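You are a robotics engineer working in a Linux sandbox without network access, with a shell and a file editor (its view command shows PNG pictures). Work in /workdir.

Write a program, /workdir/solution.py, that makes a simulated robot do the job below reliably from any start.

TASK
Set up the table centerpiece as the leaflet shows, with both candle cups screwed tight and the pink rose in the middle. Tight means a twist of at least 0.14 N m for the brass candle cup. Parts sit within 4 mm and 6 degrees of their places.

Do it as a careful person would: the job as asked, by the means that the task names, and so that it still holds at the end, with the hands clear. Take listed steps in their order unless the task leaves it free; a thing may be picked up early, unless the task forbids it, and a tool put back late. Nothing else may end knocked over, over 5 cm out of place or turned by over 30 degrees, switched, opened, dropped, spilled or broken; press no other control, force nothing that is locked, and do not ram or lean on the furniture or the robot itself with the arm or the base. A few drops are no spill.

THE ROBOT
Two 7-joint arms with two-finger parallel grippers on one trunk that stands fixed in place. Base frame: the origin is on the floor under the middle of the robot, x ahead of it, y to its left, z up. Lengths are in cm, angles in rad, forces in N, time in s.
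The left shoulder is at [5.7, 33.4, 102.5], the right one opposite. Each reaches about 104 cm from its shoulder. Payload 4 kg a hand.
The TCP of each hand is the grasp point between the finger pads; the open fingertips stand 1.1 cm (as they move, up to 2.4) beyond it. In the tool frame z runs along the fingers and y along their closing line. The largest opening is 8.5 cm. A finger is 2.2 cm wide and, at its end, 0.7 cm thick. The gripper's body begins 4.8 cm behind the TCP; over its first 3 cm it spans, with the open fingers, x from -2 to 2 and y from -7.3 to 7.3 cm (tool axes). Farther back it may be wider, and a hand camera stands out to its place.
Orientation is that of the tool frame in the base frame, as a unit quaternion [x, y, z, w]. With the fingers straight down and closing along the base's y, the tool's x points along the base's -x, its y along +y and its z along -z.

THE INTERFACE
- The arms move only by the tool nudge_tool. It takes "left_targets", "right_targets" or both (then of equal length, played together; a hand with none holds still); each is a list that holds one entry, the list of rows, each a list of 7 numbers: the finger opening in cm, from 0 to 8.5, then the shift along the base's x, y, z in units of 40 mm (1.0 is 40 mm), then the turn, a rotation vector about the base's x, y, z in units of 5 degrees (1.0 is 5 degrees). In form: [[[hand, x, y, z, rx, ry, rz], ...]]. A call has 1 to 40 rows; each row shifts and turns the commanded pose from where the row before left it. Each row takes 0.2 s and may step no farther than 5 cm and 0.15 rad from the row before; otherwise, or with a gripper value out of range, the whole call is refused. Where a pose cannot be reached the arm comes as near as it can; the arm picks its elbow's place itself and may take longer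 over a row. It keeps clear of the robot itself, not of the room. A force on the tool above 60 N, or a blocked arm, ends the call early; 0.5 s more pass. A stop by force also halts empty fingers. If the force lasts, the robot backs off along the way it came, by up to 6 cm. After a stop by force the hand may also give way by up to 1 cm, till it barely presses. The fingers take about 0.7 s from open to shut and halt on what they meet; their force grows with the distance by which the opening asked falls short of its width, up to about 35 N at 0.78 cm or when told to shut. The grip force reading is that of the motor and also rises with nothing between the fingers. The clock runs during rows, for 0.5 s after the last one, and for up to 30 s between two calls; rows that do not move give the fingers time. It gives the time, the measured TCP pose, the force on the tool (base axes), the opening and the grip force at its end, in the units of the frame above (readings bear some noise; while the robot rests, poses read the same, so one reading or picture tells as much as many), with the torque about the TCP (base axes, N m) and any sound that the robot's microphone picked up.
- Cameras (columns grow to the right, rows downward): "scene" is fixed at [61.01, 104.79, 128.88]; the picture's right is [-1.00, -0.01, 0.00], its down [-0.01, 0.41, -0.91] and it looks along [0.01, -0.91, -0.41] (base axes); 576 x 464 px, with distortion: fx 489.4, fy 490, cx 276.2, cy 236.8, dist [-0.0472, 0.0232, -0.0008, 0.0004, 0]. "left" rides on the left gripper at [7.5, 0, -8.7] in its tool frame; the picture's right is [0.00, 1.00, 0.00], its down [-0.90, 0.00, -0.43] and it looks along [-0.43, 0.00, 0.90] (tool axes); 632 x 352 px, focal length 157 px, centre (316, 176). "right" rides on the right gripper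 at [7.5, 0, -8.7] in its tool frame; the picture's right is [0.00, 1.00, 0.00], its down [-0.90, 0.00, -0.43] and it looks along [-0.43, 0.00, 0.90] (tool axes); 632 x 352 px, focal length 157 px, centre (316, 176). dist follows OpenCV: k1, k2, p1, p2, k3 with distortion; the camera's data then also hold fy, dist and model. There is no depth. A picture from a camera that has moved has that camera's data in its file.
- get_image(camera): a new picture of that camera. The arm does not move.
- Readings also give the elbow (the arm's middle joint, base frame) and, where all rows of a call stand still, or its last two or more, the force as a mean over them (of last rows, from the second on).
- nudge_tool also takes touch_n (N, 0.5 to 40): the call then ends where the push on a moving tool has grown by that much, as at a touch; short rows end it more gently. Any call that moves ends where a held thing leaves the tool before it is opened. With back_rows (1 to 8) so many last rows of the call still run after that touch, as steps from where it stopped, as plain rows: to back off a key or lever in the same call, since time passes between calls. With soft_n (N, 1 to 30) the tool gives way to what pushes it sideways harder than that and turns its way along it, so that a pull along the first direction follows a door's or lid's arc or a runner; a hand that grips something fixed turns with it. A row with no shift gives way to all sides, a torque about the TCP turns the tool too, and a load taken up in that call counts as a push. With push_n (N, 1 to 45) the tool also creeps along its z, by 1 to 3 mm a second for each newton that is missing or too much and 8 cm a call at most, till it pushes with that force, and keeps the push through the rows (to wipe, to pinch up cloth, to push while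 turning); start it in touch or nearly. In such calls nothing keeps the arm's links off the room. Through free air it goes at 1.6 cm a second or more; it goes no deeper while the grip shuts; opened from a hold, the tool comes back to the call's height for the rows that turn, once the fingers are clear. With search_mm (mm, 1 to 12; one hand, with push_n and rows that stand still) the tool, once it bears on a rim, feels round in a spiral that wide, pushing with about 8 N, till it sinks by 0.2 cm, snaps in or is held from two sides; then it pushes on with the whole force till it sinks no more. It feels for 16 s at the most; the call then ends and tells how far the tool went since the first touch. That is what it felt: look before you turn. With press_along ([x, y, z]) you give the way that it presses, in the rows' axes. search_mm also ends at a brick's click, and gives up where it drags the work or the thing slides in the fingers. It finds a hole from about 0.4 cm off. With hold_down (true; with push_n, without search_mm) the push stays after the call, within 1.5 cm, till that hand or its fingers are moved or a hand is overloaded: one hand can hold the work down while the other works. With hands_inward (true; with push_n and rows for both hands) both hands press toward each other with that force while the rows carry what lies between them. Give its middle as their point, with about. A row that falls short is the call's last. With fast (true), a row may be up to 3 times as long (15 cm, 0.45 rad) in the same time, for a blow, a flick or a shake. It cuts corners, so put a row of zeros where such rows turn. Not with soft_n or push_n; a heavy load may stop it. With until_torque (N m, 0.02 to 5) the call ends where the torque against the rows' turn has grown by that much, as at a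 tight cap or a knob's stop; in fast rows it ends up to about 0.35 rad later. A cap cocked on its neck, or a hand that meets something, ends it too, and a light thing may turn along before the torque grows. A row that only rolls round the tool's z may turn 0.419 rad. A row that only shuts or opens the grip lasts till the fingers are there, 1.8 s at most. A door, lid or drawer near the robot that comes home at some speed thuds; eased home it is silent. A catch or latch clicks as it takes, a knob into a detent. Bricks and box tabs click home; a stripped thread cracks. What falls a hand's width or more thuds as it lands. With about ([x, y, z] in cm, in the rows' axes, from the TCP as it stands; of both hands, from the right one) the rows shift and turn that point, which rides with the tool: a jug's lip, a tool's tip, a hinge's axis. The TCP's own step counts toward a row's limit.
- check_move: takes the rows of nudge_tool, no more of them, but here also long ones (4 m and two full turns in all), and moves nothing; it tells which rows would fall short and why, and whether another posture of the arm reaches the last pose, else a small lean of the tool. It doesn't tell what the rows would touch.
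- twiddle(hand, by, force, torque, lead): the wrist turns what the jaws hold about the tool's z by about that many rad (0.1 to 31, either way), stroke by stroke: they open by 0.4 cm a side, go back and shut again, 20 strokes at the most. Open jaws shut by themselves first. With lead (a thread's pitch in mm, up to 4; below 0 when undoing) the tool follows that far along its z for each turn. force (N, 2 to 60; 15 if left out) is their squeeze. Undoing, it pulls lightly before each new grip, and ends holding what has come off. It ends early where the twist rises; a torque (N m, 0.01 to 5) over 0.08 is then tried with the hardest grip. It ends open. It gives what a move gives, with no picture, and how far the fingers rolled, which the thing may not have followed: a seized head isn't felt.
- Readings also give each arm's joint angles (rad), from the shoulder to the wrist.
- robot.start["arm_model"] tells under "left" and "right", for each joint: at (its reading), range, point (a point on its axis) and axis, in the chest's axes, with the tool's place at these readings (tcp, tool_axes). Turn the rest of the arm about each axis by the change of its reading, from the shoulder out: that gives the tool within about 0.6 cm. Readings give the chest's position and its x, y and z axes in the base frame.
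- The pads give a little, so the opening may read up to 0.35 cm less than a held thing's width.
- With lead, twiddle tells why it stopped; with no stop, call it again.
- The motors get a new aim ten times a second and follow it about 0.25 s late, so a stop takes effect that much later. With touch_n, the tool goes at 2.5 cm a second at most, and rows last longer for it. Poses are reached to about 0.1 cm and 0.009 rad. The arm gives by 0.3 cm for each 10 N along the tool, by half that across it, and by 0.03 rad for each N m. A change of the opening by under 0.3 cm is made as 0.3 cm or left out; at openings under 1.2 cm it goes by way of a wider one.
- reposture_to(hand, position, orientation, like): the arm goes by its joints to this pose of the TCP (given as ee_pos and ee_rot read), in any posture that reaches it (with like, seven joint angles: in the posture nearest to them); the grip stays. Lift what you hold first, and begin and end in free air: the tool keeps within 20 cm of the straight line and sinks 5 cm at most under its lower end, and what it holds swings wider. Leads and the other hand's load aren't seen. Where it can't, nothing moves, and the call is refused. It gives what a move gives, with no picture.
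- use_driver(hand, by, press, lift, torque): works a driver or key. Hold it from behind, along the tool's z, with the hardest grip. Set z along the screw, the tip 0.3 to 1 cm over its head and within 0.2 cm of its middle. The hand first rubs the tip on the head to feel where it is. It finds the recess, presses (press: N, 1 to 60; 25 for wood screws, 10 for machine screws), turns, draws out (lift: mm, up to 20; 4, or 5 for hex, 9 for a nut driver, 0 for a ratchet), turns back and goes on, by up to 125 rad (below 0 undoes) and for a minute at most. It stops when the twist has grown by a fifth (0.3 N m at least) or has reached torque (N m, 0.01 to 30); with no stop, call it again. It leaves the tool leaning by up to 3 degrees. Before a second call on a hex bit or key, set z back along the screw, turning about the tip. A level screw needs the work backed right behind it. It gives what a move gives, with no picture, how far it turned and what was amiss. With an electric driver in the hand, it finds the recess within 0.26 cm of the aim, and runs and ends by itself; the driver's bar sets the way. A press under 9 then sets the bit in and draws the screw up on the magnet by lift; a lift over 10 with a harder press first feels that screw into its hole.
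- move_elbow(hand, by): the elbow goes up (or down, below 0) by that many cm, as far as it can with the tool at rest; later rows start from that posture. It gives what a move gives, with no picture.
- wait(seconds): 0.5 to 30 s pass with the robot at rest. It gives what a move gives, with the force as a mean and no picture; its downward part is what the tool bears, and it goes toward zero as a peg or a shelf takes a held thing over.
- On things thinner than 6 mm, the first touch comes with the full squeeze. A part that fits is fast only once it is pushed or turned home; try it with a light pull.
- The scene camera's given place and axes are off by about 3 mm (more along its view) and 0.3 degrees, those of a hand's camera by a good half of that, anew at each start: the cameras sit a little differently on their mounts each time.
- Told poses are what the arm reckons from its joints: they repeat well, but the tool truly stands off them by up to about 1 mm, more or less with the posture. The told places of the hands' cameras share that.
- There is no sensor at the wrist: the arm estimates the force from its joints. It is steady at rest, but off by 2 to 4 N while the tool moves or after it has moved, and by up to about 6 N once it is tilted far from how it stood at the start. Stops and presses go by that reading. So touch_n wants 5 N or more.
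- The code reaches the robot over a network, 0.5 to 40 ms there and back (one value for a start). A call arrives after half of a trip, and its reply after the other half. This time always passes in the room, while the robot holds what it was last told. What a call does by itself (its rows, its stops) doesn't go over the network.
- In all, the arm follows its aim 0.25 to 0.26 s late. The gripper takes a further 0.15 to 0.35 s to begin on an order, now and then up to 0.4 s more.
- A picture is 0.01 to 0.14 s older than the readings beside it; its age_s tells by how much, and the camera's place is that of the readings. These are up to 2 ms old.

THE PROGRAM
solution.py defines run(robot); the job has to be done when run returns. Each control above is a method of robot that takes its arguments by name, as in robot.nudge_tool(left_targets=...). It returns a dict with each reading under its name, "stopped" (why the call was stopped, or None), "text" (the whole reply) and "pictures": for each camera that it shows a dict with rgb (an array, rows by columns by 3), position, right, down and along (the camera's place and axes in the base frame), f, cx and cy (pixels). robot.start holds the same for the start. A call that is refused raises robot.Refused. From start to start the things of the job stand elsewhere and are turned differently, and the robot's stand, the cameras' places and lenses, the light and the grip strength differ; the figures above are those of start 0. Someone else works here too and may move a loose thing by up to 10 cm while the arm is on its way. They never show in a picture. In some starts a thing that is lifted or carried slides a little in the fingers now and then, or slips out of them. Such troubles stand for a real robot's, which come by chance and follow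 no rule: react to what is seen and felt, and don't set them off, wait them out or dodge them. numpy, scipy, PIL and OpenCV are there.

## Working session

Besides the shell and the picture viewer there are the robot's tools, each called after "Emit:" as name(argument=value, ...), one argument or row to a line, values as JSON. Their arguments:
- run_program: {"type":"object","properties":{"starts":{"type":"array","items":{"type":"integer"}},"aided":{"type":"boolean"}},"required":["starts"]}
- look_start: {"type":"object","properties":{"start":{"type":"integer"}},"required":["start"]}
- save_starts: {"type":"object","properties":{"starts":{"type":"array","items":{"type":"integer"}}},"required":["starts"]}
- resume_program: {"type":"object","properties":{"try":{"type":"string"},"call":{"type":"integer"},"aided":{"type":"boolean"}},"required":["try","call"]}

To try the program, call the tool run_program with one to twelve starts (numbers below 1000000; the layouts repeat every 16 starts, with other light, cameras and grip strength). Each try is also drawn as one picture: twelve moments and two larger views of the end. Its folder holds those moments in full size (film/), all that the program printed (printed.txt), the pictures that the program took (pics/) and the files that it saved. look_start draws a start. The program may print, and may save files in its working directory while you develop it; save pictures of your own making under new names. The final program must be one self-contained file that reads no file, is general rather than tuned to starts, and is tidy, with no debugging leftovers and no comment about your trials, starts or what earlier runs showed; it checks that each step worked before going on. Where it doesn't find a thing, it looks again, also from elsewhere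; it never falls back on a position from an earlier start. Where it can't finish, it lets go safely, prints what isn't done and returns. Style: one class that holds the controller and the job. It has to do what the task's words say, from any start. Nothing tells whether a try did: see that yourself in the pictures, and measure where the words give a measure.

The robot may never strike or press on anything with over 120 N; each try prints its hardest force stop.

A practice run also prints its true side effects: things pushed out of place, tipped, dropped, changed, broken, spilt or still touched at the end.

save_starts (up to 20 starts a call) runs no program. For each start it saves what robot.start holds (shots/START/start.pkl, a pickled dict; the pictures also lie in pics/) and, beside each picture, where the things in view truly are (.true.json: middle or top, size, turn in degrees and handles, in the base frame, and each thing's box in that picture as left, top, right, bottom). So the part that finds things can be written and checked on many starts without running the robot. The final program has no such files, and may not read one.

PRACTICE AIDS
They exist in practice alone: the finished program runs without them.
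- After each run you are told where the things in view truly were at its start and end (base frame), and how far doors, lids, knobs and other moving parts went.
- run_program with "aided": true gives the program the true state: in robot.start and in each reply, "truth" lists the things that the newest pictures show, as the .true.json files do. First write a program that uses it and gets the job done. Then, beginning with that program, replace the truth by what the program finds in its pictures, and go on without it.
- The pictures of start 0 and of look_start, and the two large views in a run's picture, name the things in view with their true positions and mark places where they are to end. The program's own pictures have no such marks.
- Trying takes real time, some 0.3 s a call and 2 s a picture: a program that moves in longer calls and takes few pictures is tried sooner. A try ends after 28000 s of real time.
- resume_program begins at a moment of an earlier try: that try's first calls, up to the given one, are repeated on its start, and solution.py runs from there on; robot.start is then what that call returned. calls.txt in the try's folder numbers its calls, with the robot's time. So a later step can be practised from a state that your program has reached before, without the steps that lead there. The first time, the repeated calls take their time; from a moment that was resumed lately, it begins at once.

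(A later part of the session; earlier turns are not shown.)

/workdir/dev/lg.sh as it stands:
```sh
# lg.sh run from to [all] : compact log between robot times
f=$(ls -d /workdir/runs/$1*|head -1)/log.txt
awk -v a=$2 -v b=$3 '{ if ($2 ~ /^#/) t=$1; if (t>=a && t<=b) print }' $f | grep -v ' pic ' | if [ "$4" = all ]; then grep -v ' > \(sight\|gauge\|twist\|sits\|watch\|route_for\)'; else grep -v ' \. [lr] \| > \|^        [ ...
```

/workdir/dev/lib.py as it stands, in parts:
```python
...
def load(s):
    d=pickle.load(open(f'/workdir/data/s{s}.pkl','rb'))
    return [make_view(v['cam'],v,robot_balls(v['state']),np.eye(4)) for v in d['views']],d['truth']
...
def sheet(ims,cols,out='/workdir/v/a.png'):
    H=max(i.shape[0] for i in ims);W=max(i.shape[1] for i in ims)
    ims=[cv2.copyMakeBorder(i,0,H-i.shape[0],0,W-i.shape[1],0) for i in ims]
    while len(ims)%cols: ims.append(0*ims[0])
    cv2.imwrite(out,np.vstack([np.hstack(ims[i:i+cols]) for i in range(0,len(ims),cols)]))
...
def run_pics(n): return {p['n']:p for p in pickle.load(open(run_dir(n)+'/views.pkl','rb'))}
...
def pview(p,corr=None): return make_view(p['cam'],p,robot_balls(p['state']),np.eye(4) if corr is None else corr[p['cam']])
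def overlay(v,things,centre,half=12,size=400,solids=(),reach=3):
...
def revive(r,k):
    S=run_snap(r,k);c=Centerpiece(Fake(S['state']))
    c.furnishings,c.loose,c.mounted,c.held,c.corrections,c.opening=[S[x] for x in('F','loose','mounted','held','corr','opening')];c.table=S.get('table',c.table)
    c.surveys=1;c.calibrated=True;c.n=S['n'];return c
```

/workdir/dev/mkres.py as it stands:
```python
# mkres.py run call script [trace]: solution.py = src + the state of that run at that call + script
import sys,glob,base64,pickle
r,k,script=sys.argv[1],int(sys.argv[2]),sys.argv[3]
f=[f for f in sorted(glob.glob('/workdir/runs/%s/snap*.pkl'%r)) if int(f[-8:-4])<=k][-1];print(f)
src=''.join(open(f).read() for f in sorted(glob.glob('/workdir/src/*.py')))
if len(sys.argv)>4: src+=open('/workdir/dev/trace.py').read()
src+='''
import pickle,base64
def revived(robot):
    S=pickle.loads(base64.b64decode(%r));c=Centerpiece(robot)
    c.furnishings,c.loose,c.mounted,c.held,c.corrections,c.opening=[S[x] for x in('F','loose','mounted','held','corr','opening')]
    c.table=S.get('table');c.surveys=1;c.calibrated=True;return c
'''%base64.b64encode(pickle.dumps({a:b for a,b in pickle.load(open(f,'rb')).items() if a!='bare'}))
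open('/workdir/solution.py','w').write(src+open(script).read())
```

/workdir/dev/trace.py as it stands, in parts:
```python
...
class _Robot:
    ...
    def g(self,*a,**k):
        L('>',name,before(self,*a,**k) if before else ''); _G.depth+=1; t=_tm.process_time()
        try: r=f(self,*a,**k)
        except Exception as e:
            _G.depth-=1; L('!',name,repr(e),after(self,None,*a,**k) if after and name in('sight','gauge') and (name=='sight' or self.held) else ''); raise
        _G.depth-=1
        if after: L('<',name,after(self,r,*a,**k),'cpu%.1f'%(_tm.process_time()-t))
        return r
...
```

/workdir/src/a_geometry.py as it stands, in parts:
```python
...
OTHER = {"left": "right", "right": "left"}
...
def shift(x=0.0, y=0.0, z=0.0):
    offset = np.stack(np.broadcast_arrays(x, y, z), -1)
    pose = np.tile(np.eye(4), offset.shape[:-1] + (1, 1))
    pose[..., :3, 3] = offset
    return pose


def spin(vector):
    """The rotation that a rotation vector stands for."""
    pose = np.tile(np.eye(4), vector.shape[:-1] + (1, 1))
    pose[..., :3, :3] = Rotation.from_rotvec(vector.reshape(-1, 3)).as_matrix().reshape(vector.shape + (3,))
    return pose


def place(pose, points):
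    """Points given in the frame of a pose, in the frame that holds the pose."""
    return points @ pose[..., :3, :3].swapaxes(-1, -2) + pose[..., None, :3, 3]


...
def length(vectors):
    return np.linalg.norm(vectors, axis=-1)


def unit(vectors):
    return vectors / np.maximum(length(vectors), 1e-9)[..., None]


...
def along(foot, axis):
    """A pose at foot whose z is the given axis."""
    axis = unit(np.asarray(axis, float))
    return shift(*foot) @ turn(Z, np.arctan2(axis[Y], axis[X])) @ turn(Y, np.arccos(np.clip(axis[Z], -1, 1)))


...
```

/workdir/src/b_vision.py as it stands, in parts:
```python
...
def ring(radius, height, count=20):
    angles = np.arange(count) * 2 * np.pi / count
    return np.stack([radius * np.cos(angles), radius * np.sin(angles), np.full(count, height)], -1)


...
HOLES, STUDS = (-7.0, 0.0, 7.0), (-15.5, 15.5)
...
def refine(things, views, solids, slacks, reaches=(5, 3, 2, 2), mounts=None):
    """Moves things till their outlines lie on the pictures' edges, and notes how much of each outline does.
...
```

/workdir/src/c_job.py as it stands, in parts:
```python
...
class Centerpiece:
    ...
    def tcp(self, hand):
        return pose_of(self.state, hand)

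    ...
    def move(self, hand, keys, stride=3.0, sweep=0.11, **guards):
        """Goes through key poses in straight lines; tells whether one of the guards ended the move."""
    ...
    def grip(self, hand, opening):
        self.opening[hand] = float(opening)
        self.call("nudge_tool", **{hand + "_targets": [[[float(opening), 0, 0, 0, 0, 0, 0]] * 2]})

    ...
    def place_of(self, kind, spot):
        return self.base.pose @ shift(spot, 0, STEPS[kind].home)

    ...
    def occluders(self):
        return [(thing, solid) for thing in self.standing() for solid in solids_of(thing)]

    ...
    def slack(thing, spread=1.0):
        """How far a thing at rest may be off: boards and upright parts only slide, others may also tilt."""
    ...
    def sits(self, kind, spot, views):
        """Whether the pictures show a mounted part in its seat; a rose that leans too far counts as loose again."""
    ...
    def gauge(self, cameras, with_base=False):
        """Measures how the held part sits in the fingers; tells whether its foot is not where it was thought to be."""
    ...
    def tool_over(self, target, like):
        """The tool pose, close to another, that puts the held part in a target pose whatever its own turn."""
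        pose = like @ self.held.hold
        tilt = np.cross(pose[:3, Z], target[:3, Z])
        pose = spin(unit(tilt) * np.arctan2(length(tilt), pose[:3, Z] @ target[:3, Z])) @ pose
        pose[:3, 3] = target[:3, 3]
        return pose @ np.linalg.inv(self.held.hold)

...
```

```bash
cd /workdir && sh dev/lg.sh 036_start20 950 972 all | grep -v gauge| cut -c1-150; sh dev/lg.sh 036_start20 1094 1114 all | grep -v gauge| cut -c1-150; cat dev/ex4.py; cat dev/ex3.py | head -50
```

```text
 953.9 #554 . r 19 [42.64 13.56 98.41] w3.00 F [0.6 -0.6 -2.7] T [0.21 -0.11 0.06] 
 953.9 #554 < watch True
 956.4 #558 . l 4 {'touch_n': 9} [58.4 22.07 99.25] w0.40 F [1.2 2.1 -2.] T [0.09 -0.16 -0.32] 
 957.7 #559 . l 4 {'touch_n': 9} [58.37 22.06 97.37] w0.40 F [0.7 1.7 -2.1] T [0.14 -0.15 -0.21] 
 959.2 #563 . l 2 {'touch_n': 9} [58.47 22.15 96.83] w0.40 F [0.6 2.1 -1.7] T [0.19 -0.08 -0.28] 
 965.5 #564 . l 29 {'touch_n': 6} [58.86 21.66 88.7] w0.40 F [0.9 1.7 -1.8] T [0.09 -0.2 -0.49] 
 967.2 #565 . l 6 {'touch_n': 6} [58.75 21.59 88.19] w0.40 F [1.1 1.8 -1.9] T [0.11 -0.11 -0.3] 
 967.2 #565 > let_go 
 968.8 #566 . l 2 [58.75 21.59 88.19] w3.00 F [1.1 1.8 -1.9] T [0.12 -0.12 -0.32] 
 970.5 #567 . l 6 [54.94 26.09 89.15] w3.00 F [1.5 2. -2.5] T [0.14 -0.29 -0.42] 
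 971.4 #568 . l 2 [55. 26.15 94.03] w3.00 F [1.6 1.8 -2.1] T [0.17 -0.16 -0.36] 
 971.4 #571 < sits True rose@[59.18 21.69 84.68] t5.7 ERR[-0.12 -0.01 0.08] -1.3 sup0.68 RESET
 971.4 #571 > choose rose
 971.4 #571 < choose left rose@[59.18 21.69 84.68] t5.7 ERR[-0.12 -0.01 0.08] -1.3 sup0.68 -> -7.0 h12.0 t84 c4.1 arc0
 971.4 #571 > pick 
1096.1 #657 . r 19 [42.77 13.54 98.41] w3.00 F [1.2 -0.8 -2.8] T [0.42 -0.12 0.] 
1096.1 #657 < watch True
1098.7 #661 . l 4 {'touch_n': 9} [58.4 21.99 99.21] w0.40 F [1.5 1.7 -1.2] T [0.11 -0.02 -0.34] 
1100.0 #662 . l 4 {'touch_n': 9} [58.48 21.95 97.4] w0.40 F [0.8 1.1 -2.2] T [0.15 -0.27 -0.19] 
1101.7 #666 . l 2 {'touch_n': 9} [58.39 22.07 96.73] w0.40 F [0.4 0.8 -2.] T [0.26 -0.17 -0.12] 
1107.8 #667 . l 28 {'touch_n': 6} [58.87 21.53 88.78] w0.40 F [0.8 1.3 -1.4] T [0.16 0.1 -0.25] 
1109.5 #668 . l 6 {'touch_n': 6} [58.67 21.54 88.19] w0.40 F [1.1 1.9 -0.2] T [0.32 -0.11 -0.33] 
1109.5 #668 > let_go 
1111.1 #669 . l 2 [58.67 21.55 88.19] w3.00 F [1.3 1.6 -0.8] T [0.3 -0.11 -0.33] 
1112.8 #670 . l 6 [54.8 25.99 89.17] w3.00 F [1.2 1.4 -1.3] T [0.16 -0.05 -0.35] 
1113.7 #671 . l 2 [54.83 26.09 94.09] w3.00 F [2.2 2.3 -2.2] T [0.13 -0.19 -0.54] 
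1113.7 #674 < sits True rose@[59.14 21.65 84.71] t6.0 ERR[-0.06 -0.05 0.11] -1.0 sup0.77 RESET
1113.7 #674 > choose rose
1113.7 #674 < choose left rose@[59.14 21.65 84.71] t6.0 ERR[-0.06 -0.05 0.11] -1.0 sup0.77 -> -7.0 h12.0 t84 c4.2 arc0
1113.7 #674 > pick 

def run(robot):
    np.set_printoptions(precision=2, suppress=True)
    c=revived(robot);h=c.held.hand;part=c.held.part;like=c.tcp(h);spot=15.5
    def truth():
        T=robot.get_image(camera=OTHER[h])['truth']
        return [(u['centre'],u['tilt'],u['yaw']) for n in('cup','base') for u in T if n in u['name'] and (n=='base' or length(np.array(u['centre'][:2])-part.pose[:2,3])<2)]
    over=lambda z,a=(0,0):c.tool_over(c.base.pose@shift(spot+a[0],a[1],z),like)
    c.move(h,[over(5.5),over(5.5,(-2.5,0)),over(4.2,(-2.5,0))],stride=.8)
    c.move(h,[over(3,(-2.5,0))],stride=.1,touch_n=5.5);print('ref',part.pose[2,3],c.state[h+'_ft_force'],truth())
    c.move(h,[over(5.5,(-2.5,0))],stride=.8)
    for a in[(0,0),(.15,0),(0,-.15),(.3,0),(0,.45),(-.35,-.35),(.0,-.6),(0,0)]:
        c.move(h,[over(5.5,a),over(5,a)],stride=.5)
        c.move(h,[over(3.3,a)],stride=.1,touch_n=5.5);print(a,'touch',part.pose[:3,3],c.state[h+'_ft_force'],truth());t=c.state['time']
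        c.call('nudge_tool',**{h+'_targets':[[[0,0,0,0,0,0,0]]*2]},push_n=8,search_mm=7,press_along=[0,0,-1])
        print('   search %.1fs'%(c.state['time']-t),part.pose[:3,3],c.state[h+'_ft_force'],truth(),c.state['stopped'],[l for l in c.state['text'].split('\n') if not l.startswith(('left_','right_','time','chest','left j','right j'))])
        c.move(h,[shift(z=1.5)@c.tcp(h)],stride=.3)

def run(robot):
    np.set_printoptions(precision=2, suppress=True)
    c=revived(robot);h=c.held.hand;part=c.held.part;cams=[h,'scene',OTHER[h]];like=c.tcp(h)
    spot=min(HOLES,key=lambda s:length(c.place_of('rose',s)[:2,3]-part.pose[:2,3]));home=c.place_of('rose',spot)
    az=np.arctan2(like[1,2],like[0,2]);fz=unit(like[:3,2]*[1,1,0]);fy=np.cross([0,0,1],fz)
    S=[(2.6,.05,d,m) for m in('touch','touchup',.2) for d in (90,-90,0)]
    res={s:[] for s in S}
    def truth():
        T=robot.get_image(camera=OTHER[h])['truth']
        return [min([u for u in T if n in u['name']],key=lambda u:length(np.array(u['centre'][:2])-home[:2,3])) for n in('silk','tube')]
    try:
      for i in range(63):
        s=S[i%len(S)];lean,foot,d,m=s;d=az+np.radians(d);u=np.array([np.cos(d),np.sin(d),0])
        for _ in range(4):
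            if not c.move(h,[c.tool_over(shift(z=7.2)@home,like),c.tool_over(shift(z=1.0)@home,like)],stride=.4,touch_n=6): break
            r0,t0=truth();print('caught',part.pose[:3,3],r0['centre'],r0['tilt'],place(part.pose,np.array([[0,0,8.8]]))[0],t0['centre'],t0['tilt'],c.state[h+'_ft_force'])
            c.move(h,[c.tool_over(shift(z=9.4)@home,like)],stride=.8);c.gauge(cams);c.move(h,[c.tool_over(shift(z=8.7)@home,like)],stride=.8)
        tgt=shift(*(foot*u))@shift(*home[:3,3])@spin(np.radians(lean)*np.cross([0,0,1],u))
        c.move(h,[c.tool_over(shift(z=.6)@tgt,like)],stride=.2)
        if isinstance(m,str):
            c.move(h,[c.tool_over(shift(z=-.6)@tgt,like)],stride=.06,touch_n=5);zz=part.pose[2,3]-home[2,3]
            if m=='touchup': c.move(h,[shift(z=.1)@c.tcp(h)],stride=.1)
        else: c.move(h,[c.tool_over(shift(z=m)@tgt,like)],stride=.1);zz=m
        F=c.state[h+'_ft_force']
        c.held=None;c.grip(h,3.0);c.move(h,[c.tcp(h)@shift(z=-6)],stride=1.2)
        r,t=truth();off=np.array(r['centre'])-t['centre']
        if r['tilt']>4: print(s,'z%.2f'%zz,'F',F,'after',r['tilt'],'dir %.0f'%np.degrees(np.arctan2(off@fy,off@fz)),'tube',t['tilt'])
        res[s].append(r['tilt'])
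        w=unit(off*[1,1,0]);ax=w*np.sin(np.radians(r['tilt']))+[0,0,np.cos(np.radians(r['tilt']))]
        p=np.array(r['centre'])+3.2*ax;g=like.copy();g[:3,3]=p-1.5*like[:3,2]
        c.move(h,[g@shift(z=-4),g],stride=.8);c.grip(h,0)
        part.pose=along(np.array(r['centre'])-8.8*ax,ax)
        hold=np.linalg.inv(c.tcp(h))@part.pose;axis=hold[:3,Z]*[1,0,1]
        hold[:3,:3]=spin(np.cross(hold[:3,Z],unit(axis)))[:3,:3]@hold[:3,:3];hold[1,3]=0
        c.held=Record(hand=h,part=part,hold=hold)
        c.move(h,[shift(z=4)@c.tcp(h)],stride=.8);c.move(h,[c.tool_over(shift(z=9.4)@home,like)],stride=.8)
        if c.gauge(cams): c.move(h,[c.tool_over(shift(z=9.4)@home,like)],stride=.8);c.gauge(cams)
        c.move(h,[c.tool_over(shift(z=8.7)@home,like)],stride=.8)
    except Exception as e: print('ERR',repr(e))
    for s in S: print(s,res[s])
```

```bash
cd /workdir && ls runs/036_start20/snap05[56]*; sed -n '558,566p' runs/036_start20/calls.txt | cut -c1-120; cat > dev/ex5.py <<'EOF'

def run(robot):
    np.set_printoptions(precision=2, suppress=True)
    c=revived(robot);h=c.held.hand;part=c.held.part;cams=[h,'scene',OTHER[h]];like=c.tcp(h)
    spot=min(HOLES,key=lambda s:length(c.place_of('rose',s)[:2,3]-part.pose[:2,3]));home=c.place_of('rose',spot)
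    fz=unit(like[:3,2]*[1,1,0]);fy=np.cross([0,0,1],fz)
    S=[('old',2.6,0,e) for e in((0,0),(-.22,0),(-.45,0))]
    S+=[('cage',1.2,d,e) for d in(1,-1) for e in((0,0),(-.22,0),(-.22,.22),(-.22,-.22))]
    S+=[('cage',2.0,1,e) for e in((0,0),(-.22,0),(-.22,.22),(-.22,-.22))]
    res={s:[] for s in S}
    def truth():
        T=robot.get_image(camera=OTHER[h])['truth']
        return [min([u for u in T if n in u['name']],key=lambda u:length(np.array(u['centre'][:2])-home[:2,3])) for n in('silk','tube')]
    try:
      for i in range(4*len(S)):
        s=S[i%len(S)];m,lean,d,e=s;u=fz if m=='old' else d*fy
        for _ in range(4):
            if not c.move(h,[c.tool_over(shift(z=7.2)@home,like),c.tool_over(shift(z=1.5)@home,like)],stride=.4,touch_n=6): break
            c.move(h,[c.tool_over(shift(z=9.4)@home,like)],stride=.8);c.gauge(cams);c.move(h,[c.tool_over(shift(z=8.7)@home,like)],stride=.8)
        tgt=shift(*(.05*u+e[0]*fz+e[1]*fy))@shift(*home[:3,3])@spin(np.radians(lean)*np.cross([0,0,1],u))
        c.move(h,[c.tool_over(shift(z=.7)@tgt,like)],stride=.2)
        c.move(h,[c.tool_over(shift(z=.1)@tgt,like)],stride=.1)
        c.held=None
        if m=='cage':
            c.grip(h,1.2);c.move(h,[shift(*.6*u)@c.tcp(h)],stride=.06)
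        c.grip(h,3.0);c.move(h,[c.tcp(h)@shift(z=-6)],stride=1.2)
        r,t=truth();off=np.array(r['centre'])-t['centre']
        res[s].append('%d@%.0f'%(r['tilt'],np.degrees(np.arctan2(off@fy,off@fz))))
        w=unit(off*[1,1,0]);ax=w*np.sin(np.radians(r['tilt']))+[0,0,np.cos(np.radians(r['tilt']))]
        p=np.array(r['centre'])+3.2*ax;g=like.copy();g[:3,3]=p-1.5*like[:3,2]
        c.move(h,[g@shift(z=-4),g],stride=.8);c.grip(h,0)
        part.pose=along(np.array(r['centre'])-8.8*ax,ax)
        hold=np.linalg.inv(c.tcp(h))@part.pose;axis=hold[:3,Z]*[1,0,1]
        hold[:3,:3]=spin(np.cross(hold[:3,Z],unit(axis)))[:3,:3]@hold[:3,:3];hold[1,3]=0
        c.held=Record(hand=h,part=part,hold=hold)
        c.move(h,[shift(z=4)@c.tcp(h)],stride=.8);c.move(h,[c.tool_over(shift(z=9.4)@home,like)],stride=.8)
        if c.gauge(cams): c.move(h,[c.tool_over(shift(z=9.4)@home,like)],stride=.8);c.gauge(cams)
        c.move(h,[c.tool_over(shift(z=8.7)@home,like)],stride=.8)
    except Exception as e: print('ERR',repr(e))
    for s in S: print(s,*res[s])
EOF
python dev/mkres.py 036_start20 562 dev/ex5.py
```

```text
runs/036_start20/snap0554.pkl
runs/036_start20/snap0559.pkl
558 956.4 s nudge_tool
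559 957.7 s nudge_tool
560 957.7 s get_image
561 957.8 s get_image
562 957.8 s get_image
563 959.2 s nudge_tool
564 965.5 s nudge_tool
565 967.2 s nudge_tool
566 968.8 s nudge_tool
/workdir/runs/036_start20/snap0559.pkl
```

Emit:
resume_program(
  try="036_start20",
  call=562,
  aided=true,
)

```text
start 20: the program ran to its end; ended at 2375 s after 1016 calls; force stops 0; side effects: cp rose0 is still touched; picture: runs/037_start20/film.png
truly, at the start (base frame, cm): centerpiece base middle [64.3, 26.2, 76.2], turned -135.0 degrees; glass tube vase middle [80.8, 21.1, 78.4], turned -82.0 degrees; white silk rose middle [32.7, 24.6, 75.2], turned 127.0 degrees; glass tube vase middle [53.7, 38.5, 78.4], turned -115.0 degrees; pink silk rose middle [59.9, 6.9, 75.2], turned -99.0 degrees; glass tube vase middle [69.2, 49.9, 78.4], turned -129.0 degrees; white silk rose middle [42.8, 7.0, 83.4], turned -60.0 degrees; red taper candle middle [90.8, 40.2, 82.7], turned -134.0 degrees; red taper candle middle [52.0, -3.7, 82.7], turned -140.0 degrees; brass candle cup middle [96.3, 53.0, 75.8], turned 80.0 degrees; brass candle cup middle [47.6, 26.9, 75.8], turned -161.0 degrees; rose holder middle [45.2, 4.3, 75.8], turned -140.0 degrees
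truly, at the end (base frame, cm): centerpiece base middle [64.2, 26.1, 76.2], turned -135.0 degrees; glass tube vase middle [69.2, 31.0, 79.6], turned -73.0 degrees; white silk rose middle [59.5, 20.9, 93.2], turned 44.0 degrees; glass tube vase middle [64.2, 26.1, 79.6], turned -129.0 degrees; pink silk rose middle [64.7, 26.2, 84.6], turned 105.0 degrees; glass tube vase middle [59.5, 21.2, 79.7], turned -171.0 degrees; white silk rose middle [69.3, 30.5, 84.6], turned 10.0 degrees; red taper candle middle [53.3, 15.1, 86.6], turned 174.0 degrees; red taper candle middle [75.1, 37.0, 86.6], turned -107.0 degrees; brass candle cup middle [75.2, 37.1, 79.5], turned 124.0 degrees; brass candle cup middle [53.3, 15.1, 79.5], turned -164.0 degrees; rose holder middle [45.2, 4.3, 75.8], turned -140.0 degrees; centerpiece leaflet middle [82.1, 2.9, 87.3], turned -135.0 degrees; vase holder middle [83.4, 47.6, 75.8], turned -134.0 degrees
('old', 2.6, 0, (0, 0)) 7@172 7@-160 7@129 7@-174
('old', 2.6, 0, (-0.22, 0)) 3@6 4@-2 3@14 3@-2
('old', 2.6, 0, (-0.45, 0)) 7@6 7@-8 7@-2 7@6
('cage', 1.2, 1, (0, 0)) 4@73 2@62 3@73 5@141
('cage', 1.2, 1, (-0.22, 0)) 4@88 5@96 6@60 4@73
('cage', 1.2, 1, (-0.22, 0.22)) 4@114 7@163 5@-174 4@82
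('cage', 1.2, 1, (-0.22, -0.22)) 5@104 6@88 4@62 6@32
('cage', 1.2, -1, (0, 0)) 3@-39 5@-92 4@-76 7@172
('cage', 1.2, -1, (-0.22, 0)) 3@-92 3@-84 3@-92 3@-76
('cage', 1.2, -1, (-0.22, 0.22)) 5@-84 5@-61 6@-84 4@-70
('cage', 1.2, -1, (-0.22, -0.22)) 7@-17 7@172 6@-166 3@-84
('cage', 2.0, 1, (0, 0)) 5@104 4@69 5@96 4@73
('cage', 2.0, 1, (-0.22, 0)) 5@73 4@96 4@60 3@88
('cage', 2.0, 1, (-0.22, 0.22)) 7@-174 2@88 4@73 7@163
('cage', 2.0, 1, (-0.22, -0.22)) 5@73 5@32 5@77 4@62
```

```bash
cd /workdir/dev && cat > t18.py <<'EOF'
# relative error rose-tube at the last gauge before each rose goes in
from lib import *
import re
rows=[]
for d in sorted(glob.glob('/workdir/runs/036_*'))[int(sys.argv[1])::2]:
    r=d.split('/')[-1];log=open(d+'/log.txt').read().split('\n');P=run_pics(r);last=None;ks=[]
    for l in log:
        m=re.match(r'\s*[\d.]+ #(\d+)\s+([<>]) (\w+)',l)
        if not m: continue
        if m[3]=='gauge' and m[2]=='>': k=int(m[1])
        if m[3]=='gauge' and m[2]=='<' and 'rose@' in l: last=(k,int(m[1])-k)
        if m[3]=='sits' and m[2]=='<' and last and 'rose' in l: ks.append((last,l));last=None
    for (k,n),l in ks:
        c=revive(r,k);ps=[P[c.n+1+i] for i in range(n)];T=[u for p in ps for u in p['truth']]
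        V={p['cam']:pview(p,c.corrections) for p in ps};c.view=lambda cam:V[cam]
        part=c.held.part;c.gauge(list(V))
        spot=min(HOLES,key=lambda s:length(c.place_of('tube',s)[:2,3]-part.pose[:2,3]))
        def tr(name,p): return min([u for u in T if name in u['name']],key=lambda u:length(p-u['centre']))
        m=place(part.pose,np.array([[0,0,8.8]]))[0];er=m-tr('silk',m)['centre']
        tube=Record(kind='tube',pose=c.place_of('tube',spot));t0=place(tube.pose,np.array([[0,0,4.4]]))[0];tt=tr('tube',t0)['centre']
        refine([tube],list(V.values()),[p for p in c.occluders() if p[0] is not c.mounted['tube',spot]],[(tube.pose,np.array([.2,.2,.02,.01,.01,1e-4]))],(3,2,2))
        t1=place(tube.pose,np.array([[0,0,4.4]]))[0]
        fz=unit(c.tcp(c.held.hand)[:3,2]*[1,1,0]);fy=np.cross([0,0,1],fz);B=np.array([fz,fy])
        mm=re.search(r't([\d.]+) ERR\[[^]]*\] (-?[\d.]+)',l)
        print(r[9:],k,n,'base',B@(t0-tt-er),'fit',B@(t1-tt-er),'su%.2f'%tube.support,'t%.1f'%np.degrees(np.arccos(tube.pose[2,2])),'->%.0f'%(float(mm[1])-float(mm[2])),flush=True)
EOF
export OMP_NUM_THREADS=1 OPENBLAS_NUM_THREADS=1; (python t18.py 0 > /tmp/o1 & python t18.py 1 > /tmp/o2; wait); cat /tmp/o1 /tmp/o2
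```

```text
16 380 3 base [ 0.05 -0.13] fit [-0.   -0.04] su0.75 t0.2 ->4
16 423 3 base [ 0.01 -0.12] fit [ 0.04 -0.13] su0.86 t0.0 ->3
16 470 3 base [0.07 0.17] fit [-0.01  0.1 ] su0.73 t0.1 ->3
18 563 3 base [-0.16  0.05] fit [-0.14  0.04] su0.77 t0.0 ->4
18 600 3 base [-0.09 -0.22] fit [-0.15 -0.2 ] su0.52 t0.1 ->6
18 636 3 base [-0.12 -0.18] fit [-0.17 -0.19] su0.55 t0.1 ->7
18 733 3 base [-0.04 -0.07] fit [-0.1  -0.05] su0.42 t0.1 ->5
18 769 3 base [-0.06 -0.04] fit [-0.11 -0.05] su0.54 t0.1 ->3
20 390 3 base [0.01 0.08] fit [-0.11  0.08] su0.63 t0.1 ->3
20 432 3 base [-0.19  0.08] fit [-0.22  0.06] su0.50 t0.1 ->7
20 463 3 base [0.23 0.02] fit [ 0.13 -0.03] su0.56 t0.1 ->7
20 523 3 base [-0.16  0.03] fit [-0.18  0.01] su0.51 t0.0 ->5
20 559 3 base [0.22 0.02] fit [ 0.1 -0. ] su0.59 t0.1 ->7
20 590 3 base [0.18 0.01] fit [ 0.08 -0.04] su0.61 t0.1 ->7
20 631 3 base [0.33 0.03] fit [ 0.18 -0.03] su0.66 t0.1 ->7
20 662 3 base [ 0.26 -0.09] fit [ 0.11 -0.15] su0.60 t0.1 ->7
20 698 3 base [ 0.33 -0.04] fit [ 0.2  -0.09] su0.59 t0.1 ->7
22 406 3 base [-0.07 -0.01] fit [ 0.   -0.09] su0.78 t0.1 ->4
22 450 3 base [-0.06  0.04] fit [-0.08  0.08] su0.90 t0.1 ->4
22 491 3 base [-0.03  0.15] fit [0.07 0.13] su0.53 t0.0 ->3
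25 445 3 base [ 0.1  -0.07] fit [ 0.11 -0.01] su0.86 t0.1 ->3
25 492 3 base [-0.01 -0.04] fit [0.01 0.  ] su0.59 t0.0 ->4
25 534 3 base [-0.01  0.02] fit [-0.04 -0.01] su0.88 t0.2 ->3
28 418 3 base [0.05 0.11] fit [0.01 0.19] su0.84 t0.1 ->6
28 460 3 base [-0.06 -0.05] fit [-0.01 -0.05] su0.62 t0.0 ->3
28 491 3 base [ 0.06 -0.01] fit [0.08 0.07] su0.90 t0.1 ->3
17 386 3 base [ 0.05 -0.07] fit [ 0.09 -0.05] su0.50 t0.0 ->4
17 435 3 base [-0.08 -0.02] fit [ 0.   -0.03] su0.64 t0.1 ->3
17 525 3 base [-0.05 -0.03] fit [-0.03  0.02] su0.83 t0.0 ->5
19 361 3 base [-0.14  0.09] fit [-0.12  0.09] su0.67 t0.0 ->5
19 417 3 base [-0.04  0.05] fit [0.01 0.07] su0.85 t0.0 ->3
19 474 3 base [ 0.01 -0.02] fit [ 0.01 -0.02] su0.84 t0.1 ->3
21 598 3 base [-0.08  0.07] fit [-0.04  0.08] su0.79 t0.0 ->3
21 635 3 base [-0.04  0.03] fit [-0.05  0.07] su0.85 t0.0 ->4
21 684 3 base [0.01 0.11] fit [ 0.03 -0.01] su0.66 t0.1 ->5
23 413 3 base [-0.1   0.02] fit [-0.1 -0. ] su0.85 t0.0 ->4
23 450 3 base [-0.06  0.08] fit [-0.04  0.11] su0.91 t0.0 ->4
23 481 3 base [0.14 0.01] fit [ 0.13 -0.  ] su0.78 t0.1 ->4
23 512 3 base [-0.09 -0.01] fit [-0.07  0.05] su0.69 t0.0 ->5
23 588 3 base [-0.06 -0.08] fit [-0.04 -0.02] su0.70 t0.1 ->3
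26 393 3 base [-0.13 -0.01] fit [-0.19 -0.  ] su0.73 t0.1 ->7
26 442 3 base [ 0.1  -0.12] fit [ 0.07 -0.1 ] su0.93 t0.0 ->4
26 487 3 base [-0.05  0.  ] fit [-0.05 -0.08] su0.50 t0.1 ->4
26 523 3 base [ 0.03 -0.11] fit [-0.04 -0.16] su0.74 t0.1 ->2
31 403 3 base [0.12 0.02] fit [0.1  0.05] su0.76 t0.1 ->3
31 449 3 base [-0.08  0.13] fit [-0.02  0.11] su0.69 t0.0 ->4
31 480 3 base [0.03 0.06] fit [0.06 0.01] su0.60 t0.0 ->5
```

```bash
cd /workdir/dev && cat > t19.py <<'EOF'
from lib import *
ims=[]
for r,k in(('036_start20',707),('036_start28',427)):
    c=revive(r,k+3);P=run_pics(r);print(c.n,list(c.mounted))
    key=[x for x in c.mounted if x[0]=='rose'][-1]
    V=[pview(P[n],c.corrections) for n in range(c.n-2,c.n+1)]
    part=c.mounted[key];c.resets[key[1]]=99
    rf=refine_from;out={}
    def refine_from(t,*a): rf(t,*a);out['p']=t.pose
    c.sits(*key,V);refine_from=rf
    t=Record(kind='rose',pose=out['p']);ctr=place(t.pose,np.array([[0,0,8.]]))[0]
    for v in V: ims.append(overlay(v,[t],ctr,half=10,size=420,solids=[s for o,s in c.occluders() if o is not part and o.kind!='tube']))
sheet(ims,3)
EOF
python t19.py
```

```text
237 [('cup', 15.5), ('cup', -15.5), ('tube', 7.0), ('tube', 0.0), ('tube', -7.0), ('candle', 15.5), ('candle', -15.5), ('rose', 0.0), ('rose', 7.0), ('rose', -7.0)]Traceback (most recent call last):
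  File "/workdir/dev/t19.py", line 11, in <module>
    t=Record(kind='rose',pose=out['p']);ctr=place(t.pose,np.array([[0,0,8.]]))[0]
                              ~~~^^^^^
KeyError: 'p'
```

View /workdir/v/a.png

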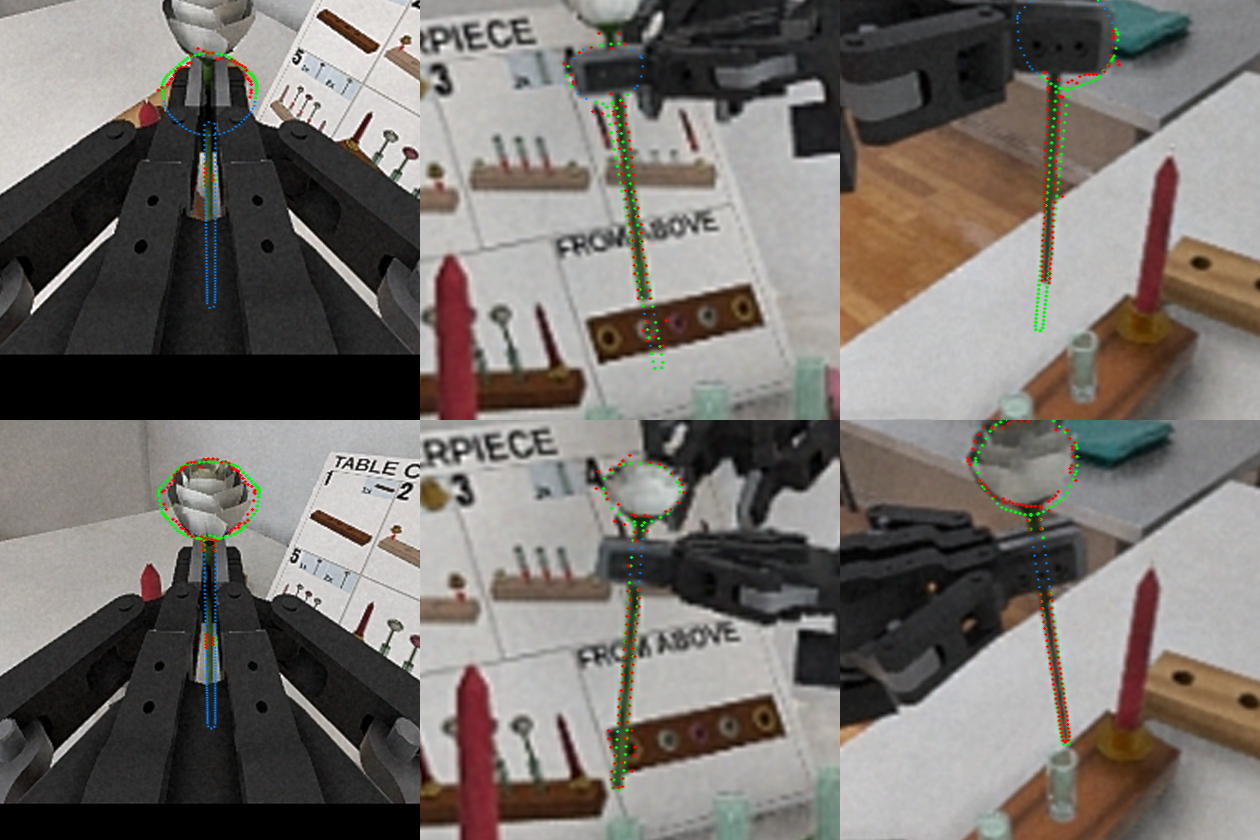

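```bash
cd /workdir/dev && sed -i 's/^from lib import \*/from lib import *\nimport lib/; s/    def refine_from(t,\*a): rf(t,\*a);out\[.p.\]=t.pose/    def spy(t,*a): rf(t,*a);out["p"]=t.pose\n    lib.refine_from=spy/; s/;refine_from=rf/;lib.refine_from=rf/' t19.py && python t19.py >/dev/null
```

```text
(no output)
```

View /workdir/v/a.png

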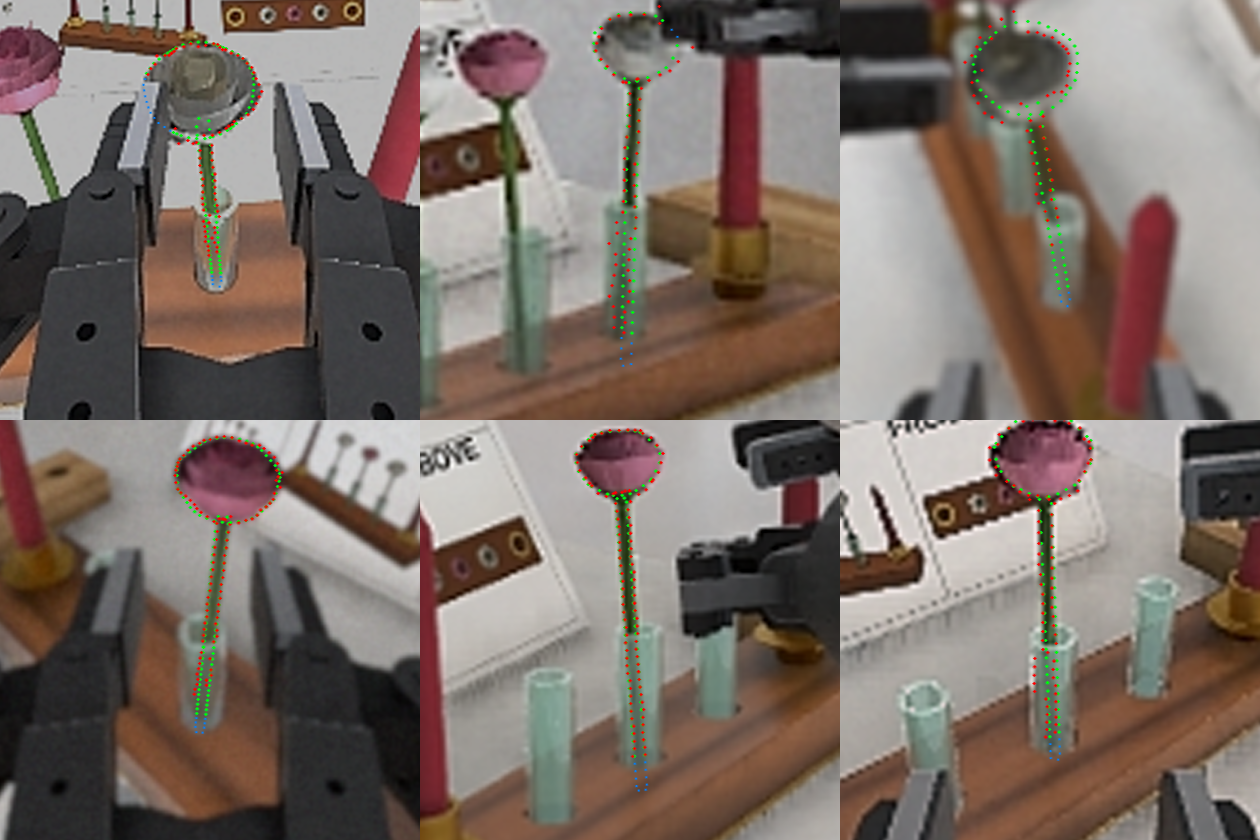

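```bash
cd /workdir/dev && cat > t19.py <<'EOF'
# lean estimates of mounted roses against the truth
from lib import *
import re
res=[]
for d in sorted(glob.glob('/workdir/runs/036_*'))[int(sys.argv[1])::2]:
    r=d.split('/')[-1];log=open(d+'/log.txt').read().split('\n');P=run_pics(r)
    ks={}
    for l in log:
        m=re.match(r'\s*[\d.]+ #(\d+)\s+< sits \w+ rose@\[([^]]*)\]',l)
        if m: ks.setdefault(int(m[1]),[]).append(np.array(m[2].split(),float))
    for k,cs in ks.items():
        c=revive(r,k);ns=[c.n]
        if P[c.n]['cam']=='scene' and P[c.n-1]['state']['time']!=P[c.n]['state']['time']:
            while P[ns[-1]-1]['state']['time']!=P[ns[-1]-2]['state']['time'] and P[ns[-1]-1]['cam']!='scene': ns.append(ns[-1]-1)
        else: ns=[n for n in P if P[n]['state']['time']==P[c.n]['state']['time'] or abs(n-c.n)<3 and abs(P[n]['state']['time']-P[c.n]['state']['time'])<.5]
        V=[pview(P[n],c.corrections) for n in ns];T=[u for n in ns for u in P[n]['truth'] if 'silk' in u['name']]
        for ctr in cs:
            spot=min(HOLES,key=lambda s:length(c.place_of('rose',s)[:2,3]-ctr[:2]));home=c.place_of('rose',spot)
            c.loose=[t for t in c.loose if length(t.pose[:2,3]-home[:2,3])>2]
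            part=c.mounted.setdefault(('rose',spot),Record(kind='rose',pose=home));u=min(T,key=lambda u:length(ctr-u['centre']));out=[]
            for mode in range(4):
                occ=[p for p in c.occluders() if mode in(0,2) or p[0] is not c.mounted['tube',spot]]
                rim=shift(z=8.2)
                refine_from(part,home@spin(ring(.075,0,6)),V,occ,(home@rim,np.array([.5,.5,.2,.1,.1,1e-4])))
                if mode>1:
                    refine([part,c.base],V,occ,[(part.pose@rim,np.array([.5,.5,.2,.1,.1,1e-4])),c.slack(c.base,.1)],(2,2,2),{v.camera:np.repeat([.1,.001],3) for v in V})
                    for v in V: v.pose=v.told
                out.append(np.degrees(np.arccos(part.pose[2,2])))
            part.pose=home;res.append([len(V),u['tilt']]+out)
np.save('/tmp/lean%s.npy'%sys.argv[1],res)
EOF
export OMP_NUM_THREADS=1 OPENBLAS_NUM_THREADS=1; (python t19.py 0 & python t19.py 1; wait); python - <<'EOF'
import numpy as np
np.set_printoptions(precision=2,suppress=True)
R=np.vstack([np.load('/tmp/lean%d.npy'%i) for i in(0,1)])
for sel in(R[:,0]<=3,R[:,0]>3):
    e=R[sel,2:]-R[sel,1:2];print(sel.sum(),'mean',e.mean(0),'sd',e.std(0),'min',e.min(0),'max',e.max(0))
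    print(R[sel&(R[:,1]>=6)])
EOF
```

```text
47 mean [-0.17 -0.26 -0.2  -0.24] sd [0.78 0.52 0.54 0.41] min [-2.03 -1.35 -1.39 -0.91] max [1.61 1.03 1.16 0.66]
[[3.   6.   6.38 6.25 6.61 6.25]
 [3.   7.   5.46 6.34 5.74 6.56]
 [3.   7.   6.55 6.31 6.73 6.24]
 [3.   7.   5.66 6.43 6.31 6.8 ]
 [3.   7.   5.73 5.65 6.31 6.43]
 [3.   7.   6.52 6.95 6.78 7.11]
 [3.   7.   6.26 7.48 6.82 7.53]
 [3.   7.   6.04 6.34 6.73 6.78]
 [3.   7.   4.97 6.   5.61 6.37]
 [3.   6.   4.91 5.17 4.85 5.15]
 [3.   7.   6.91 6.63 6.95 6.55]]
42 mean [ 0.13  0.   -0.01 -0.07] sd [0.49 0.4  0.44 0.36] min [-1.01 -0.78 -0.97 -0.88] max [1.42 0.82 0.97 0.6 ]
[[14.    7.    7.11  7.15  6.86  6.96]
 [14.    6.    4.99  5.28  5.03  5.22]]
```

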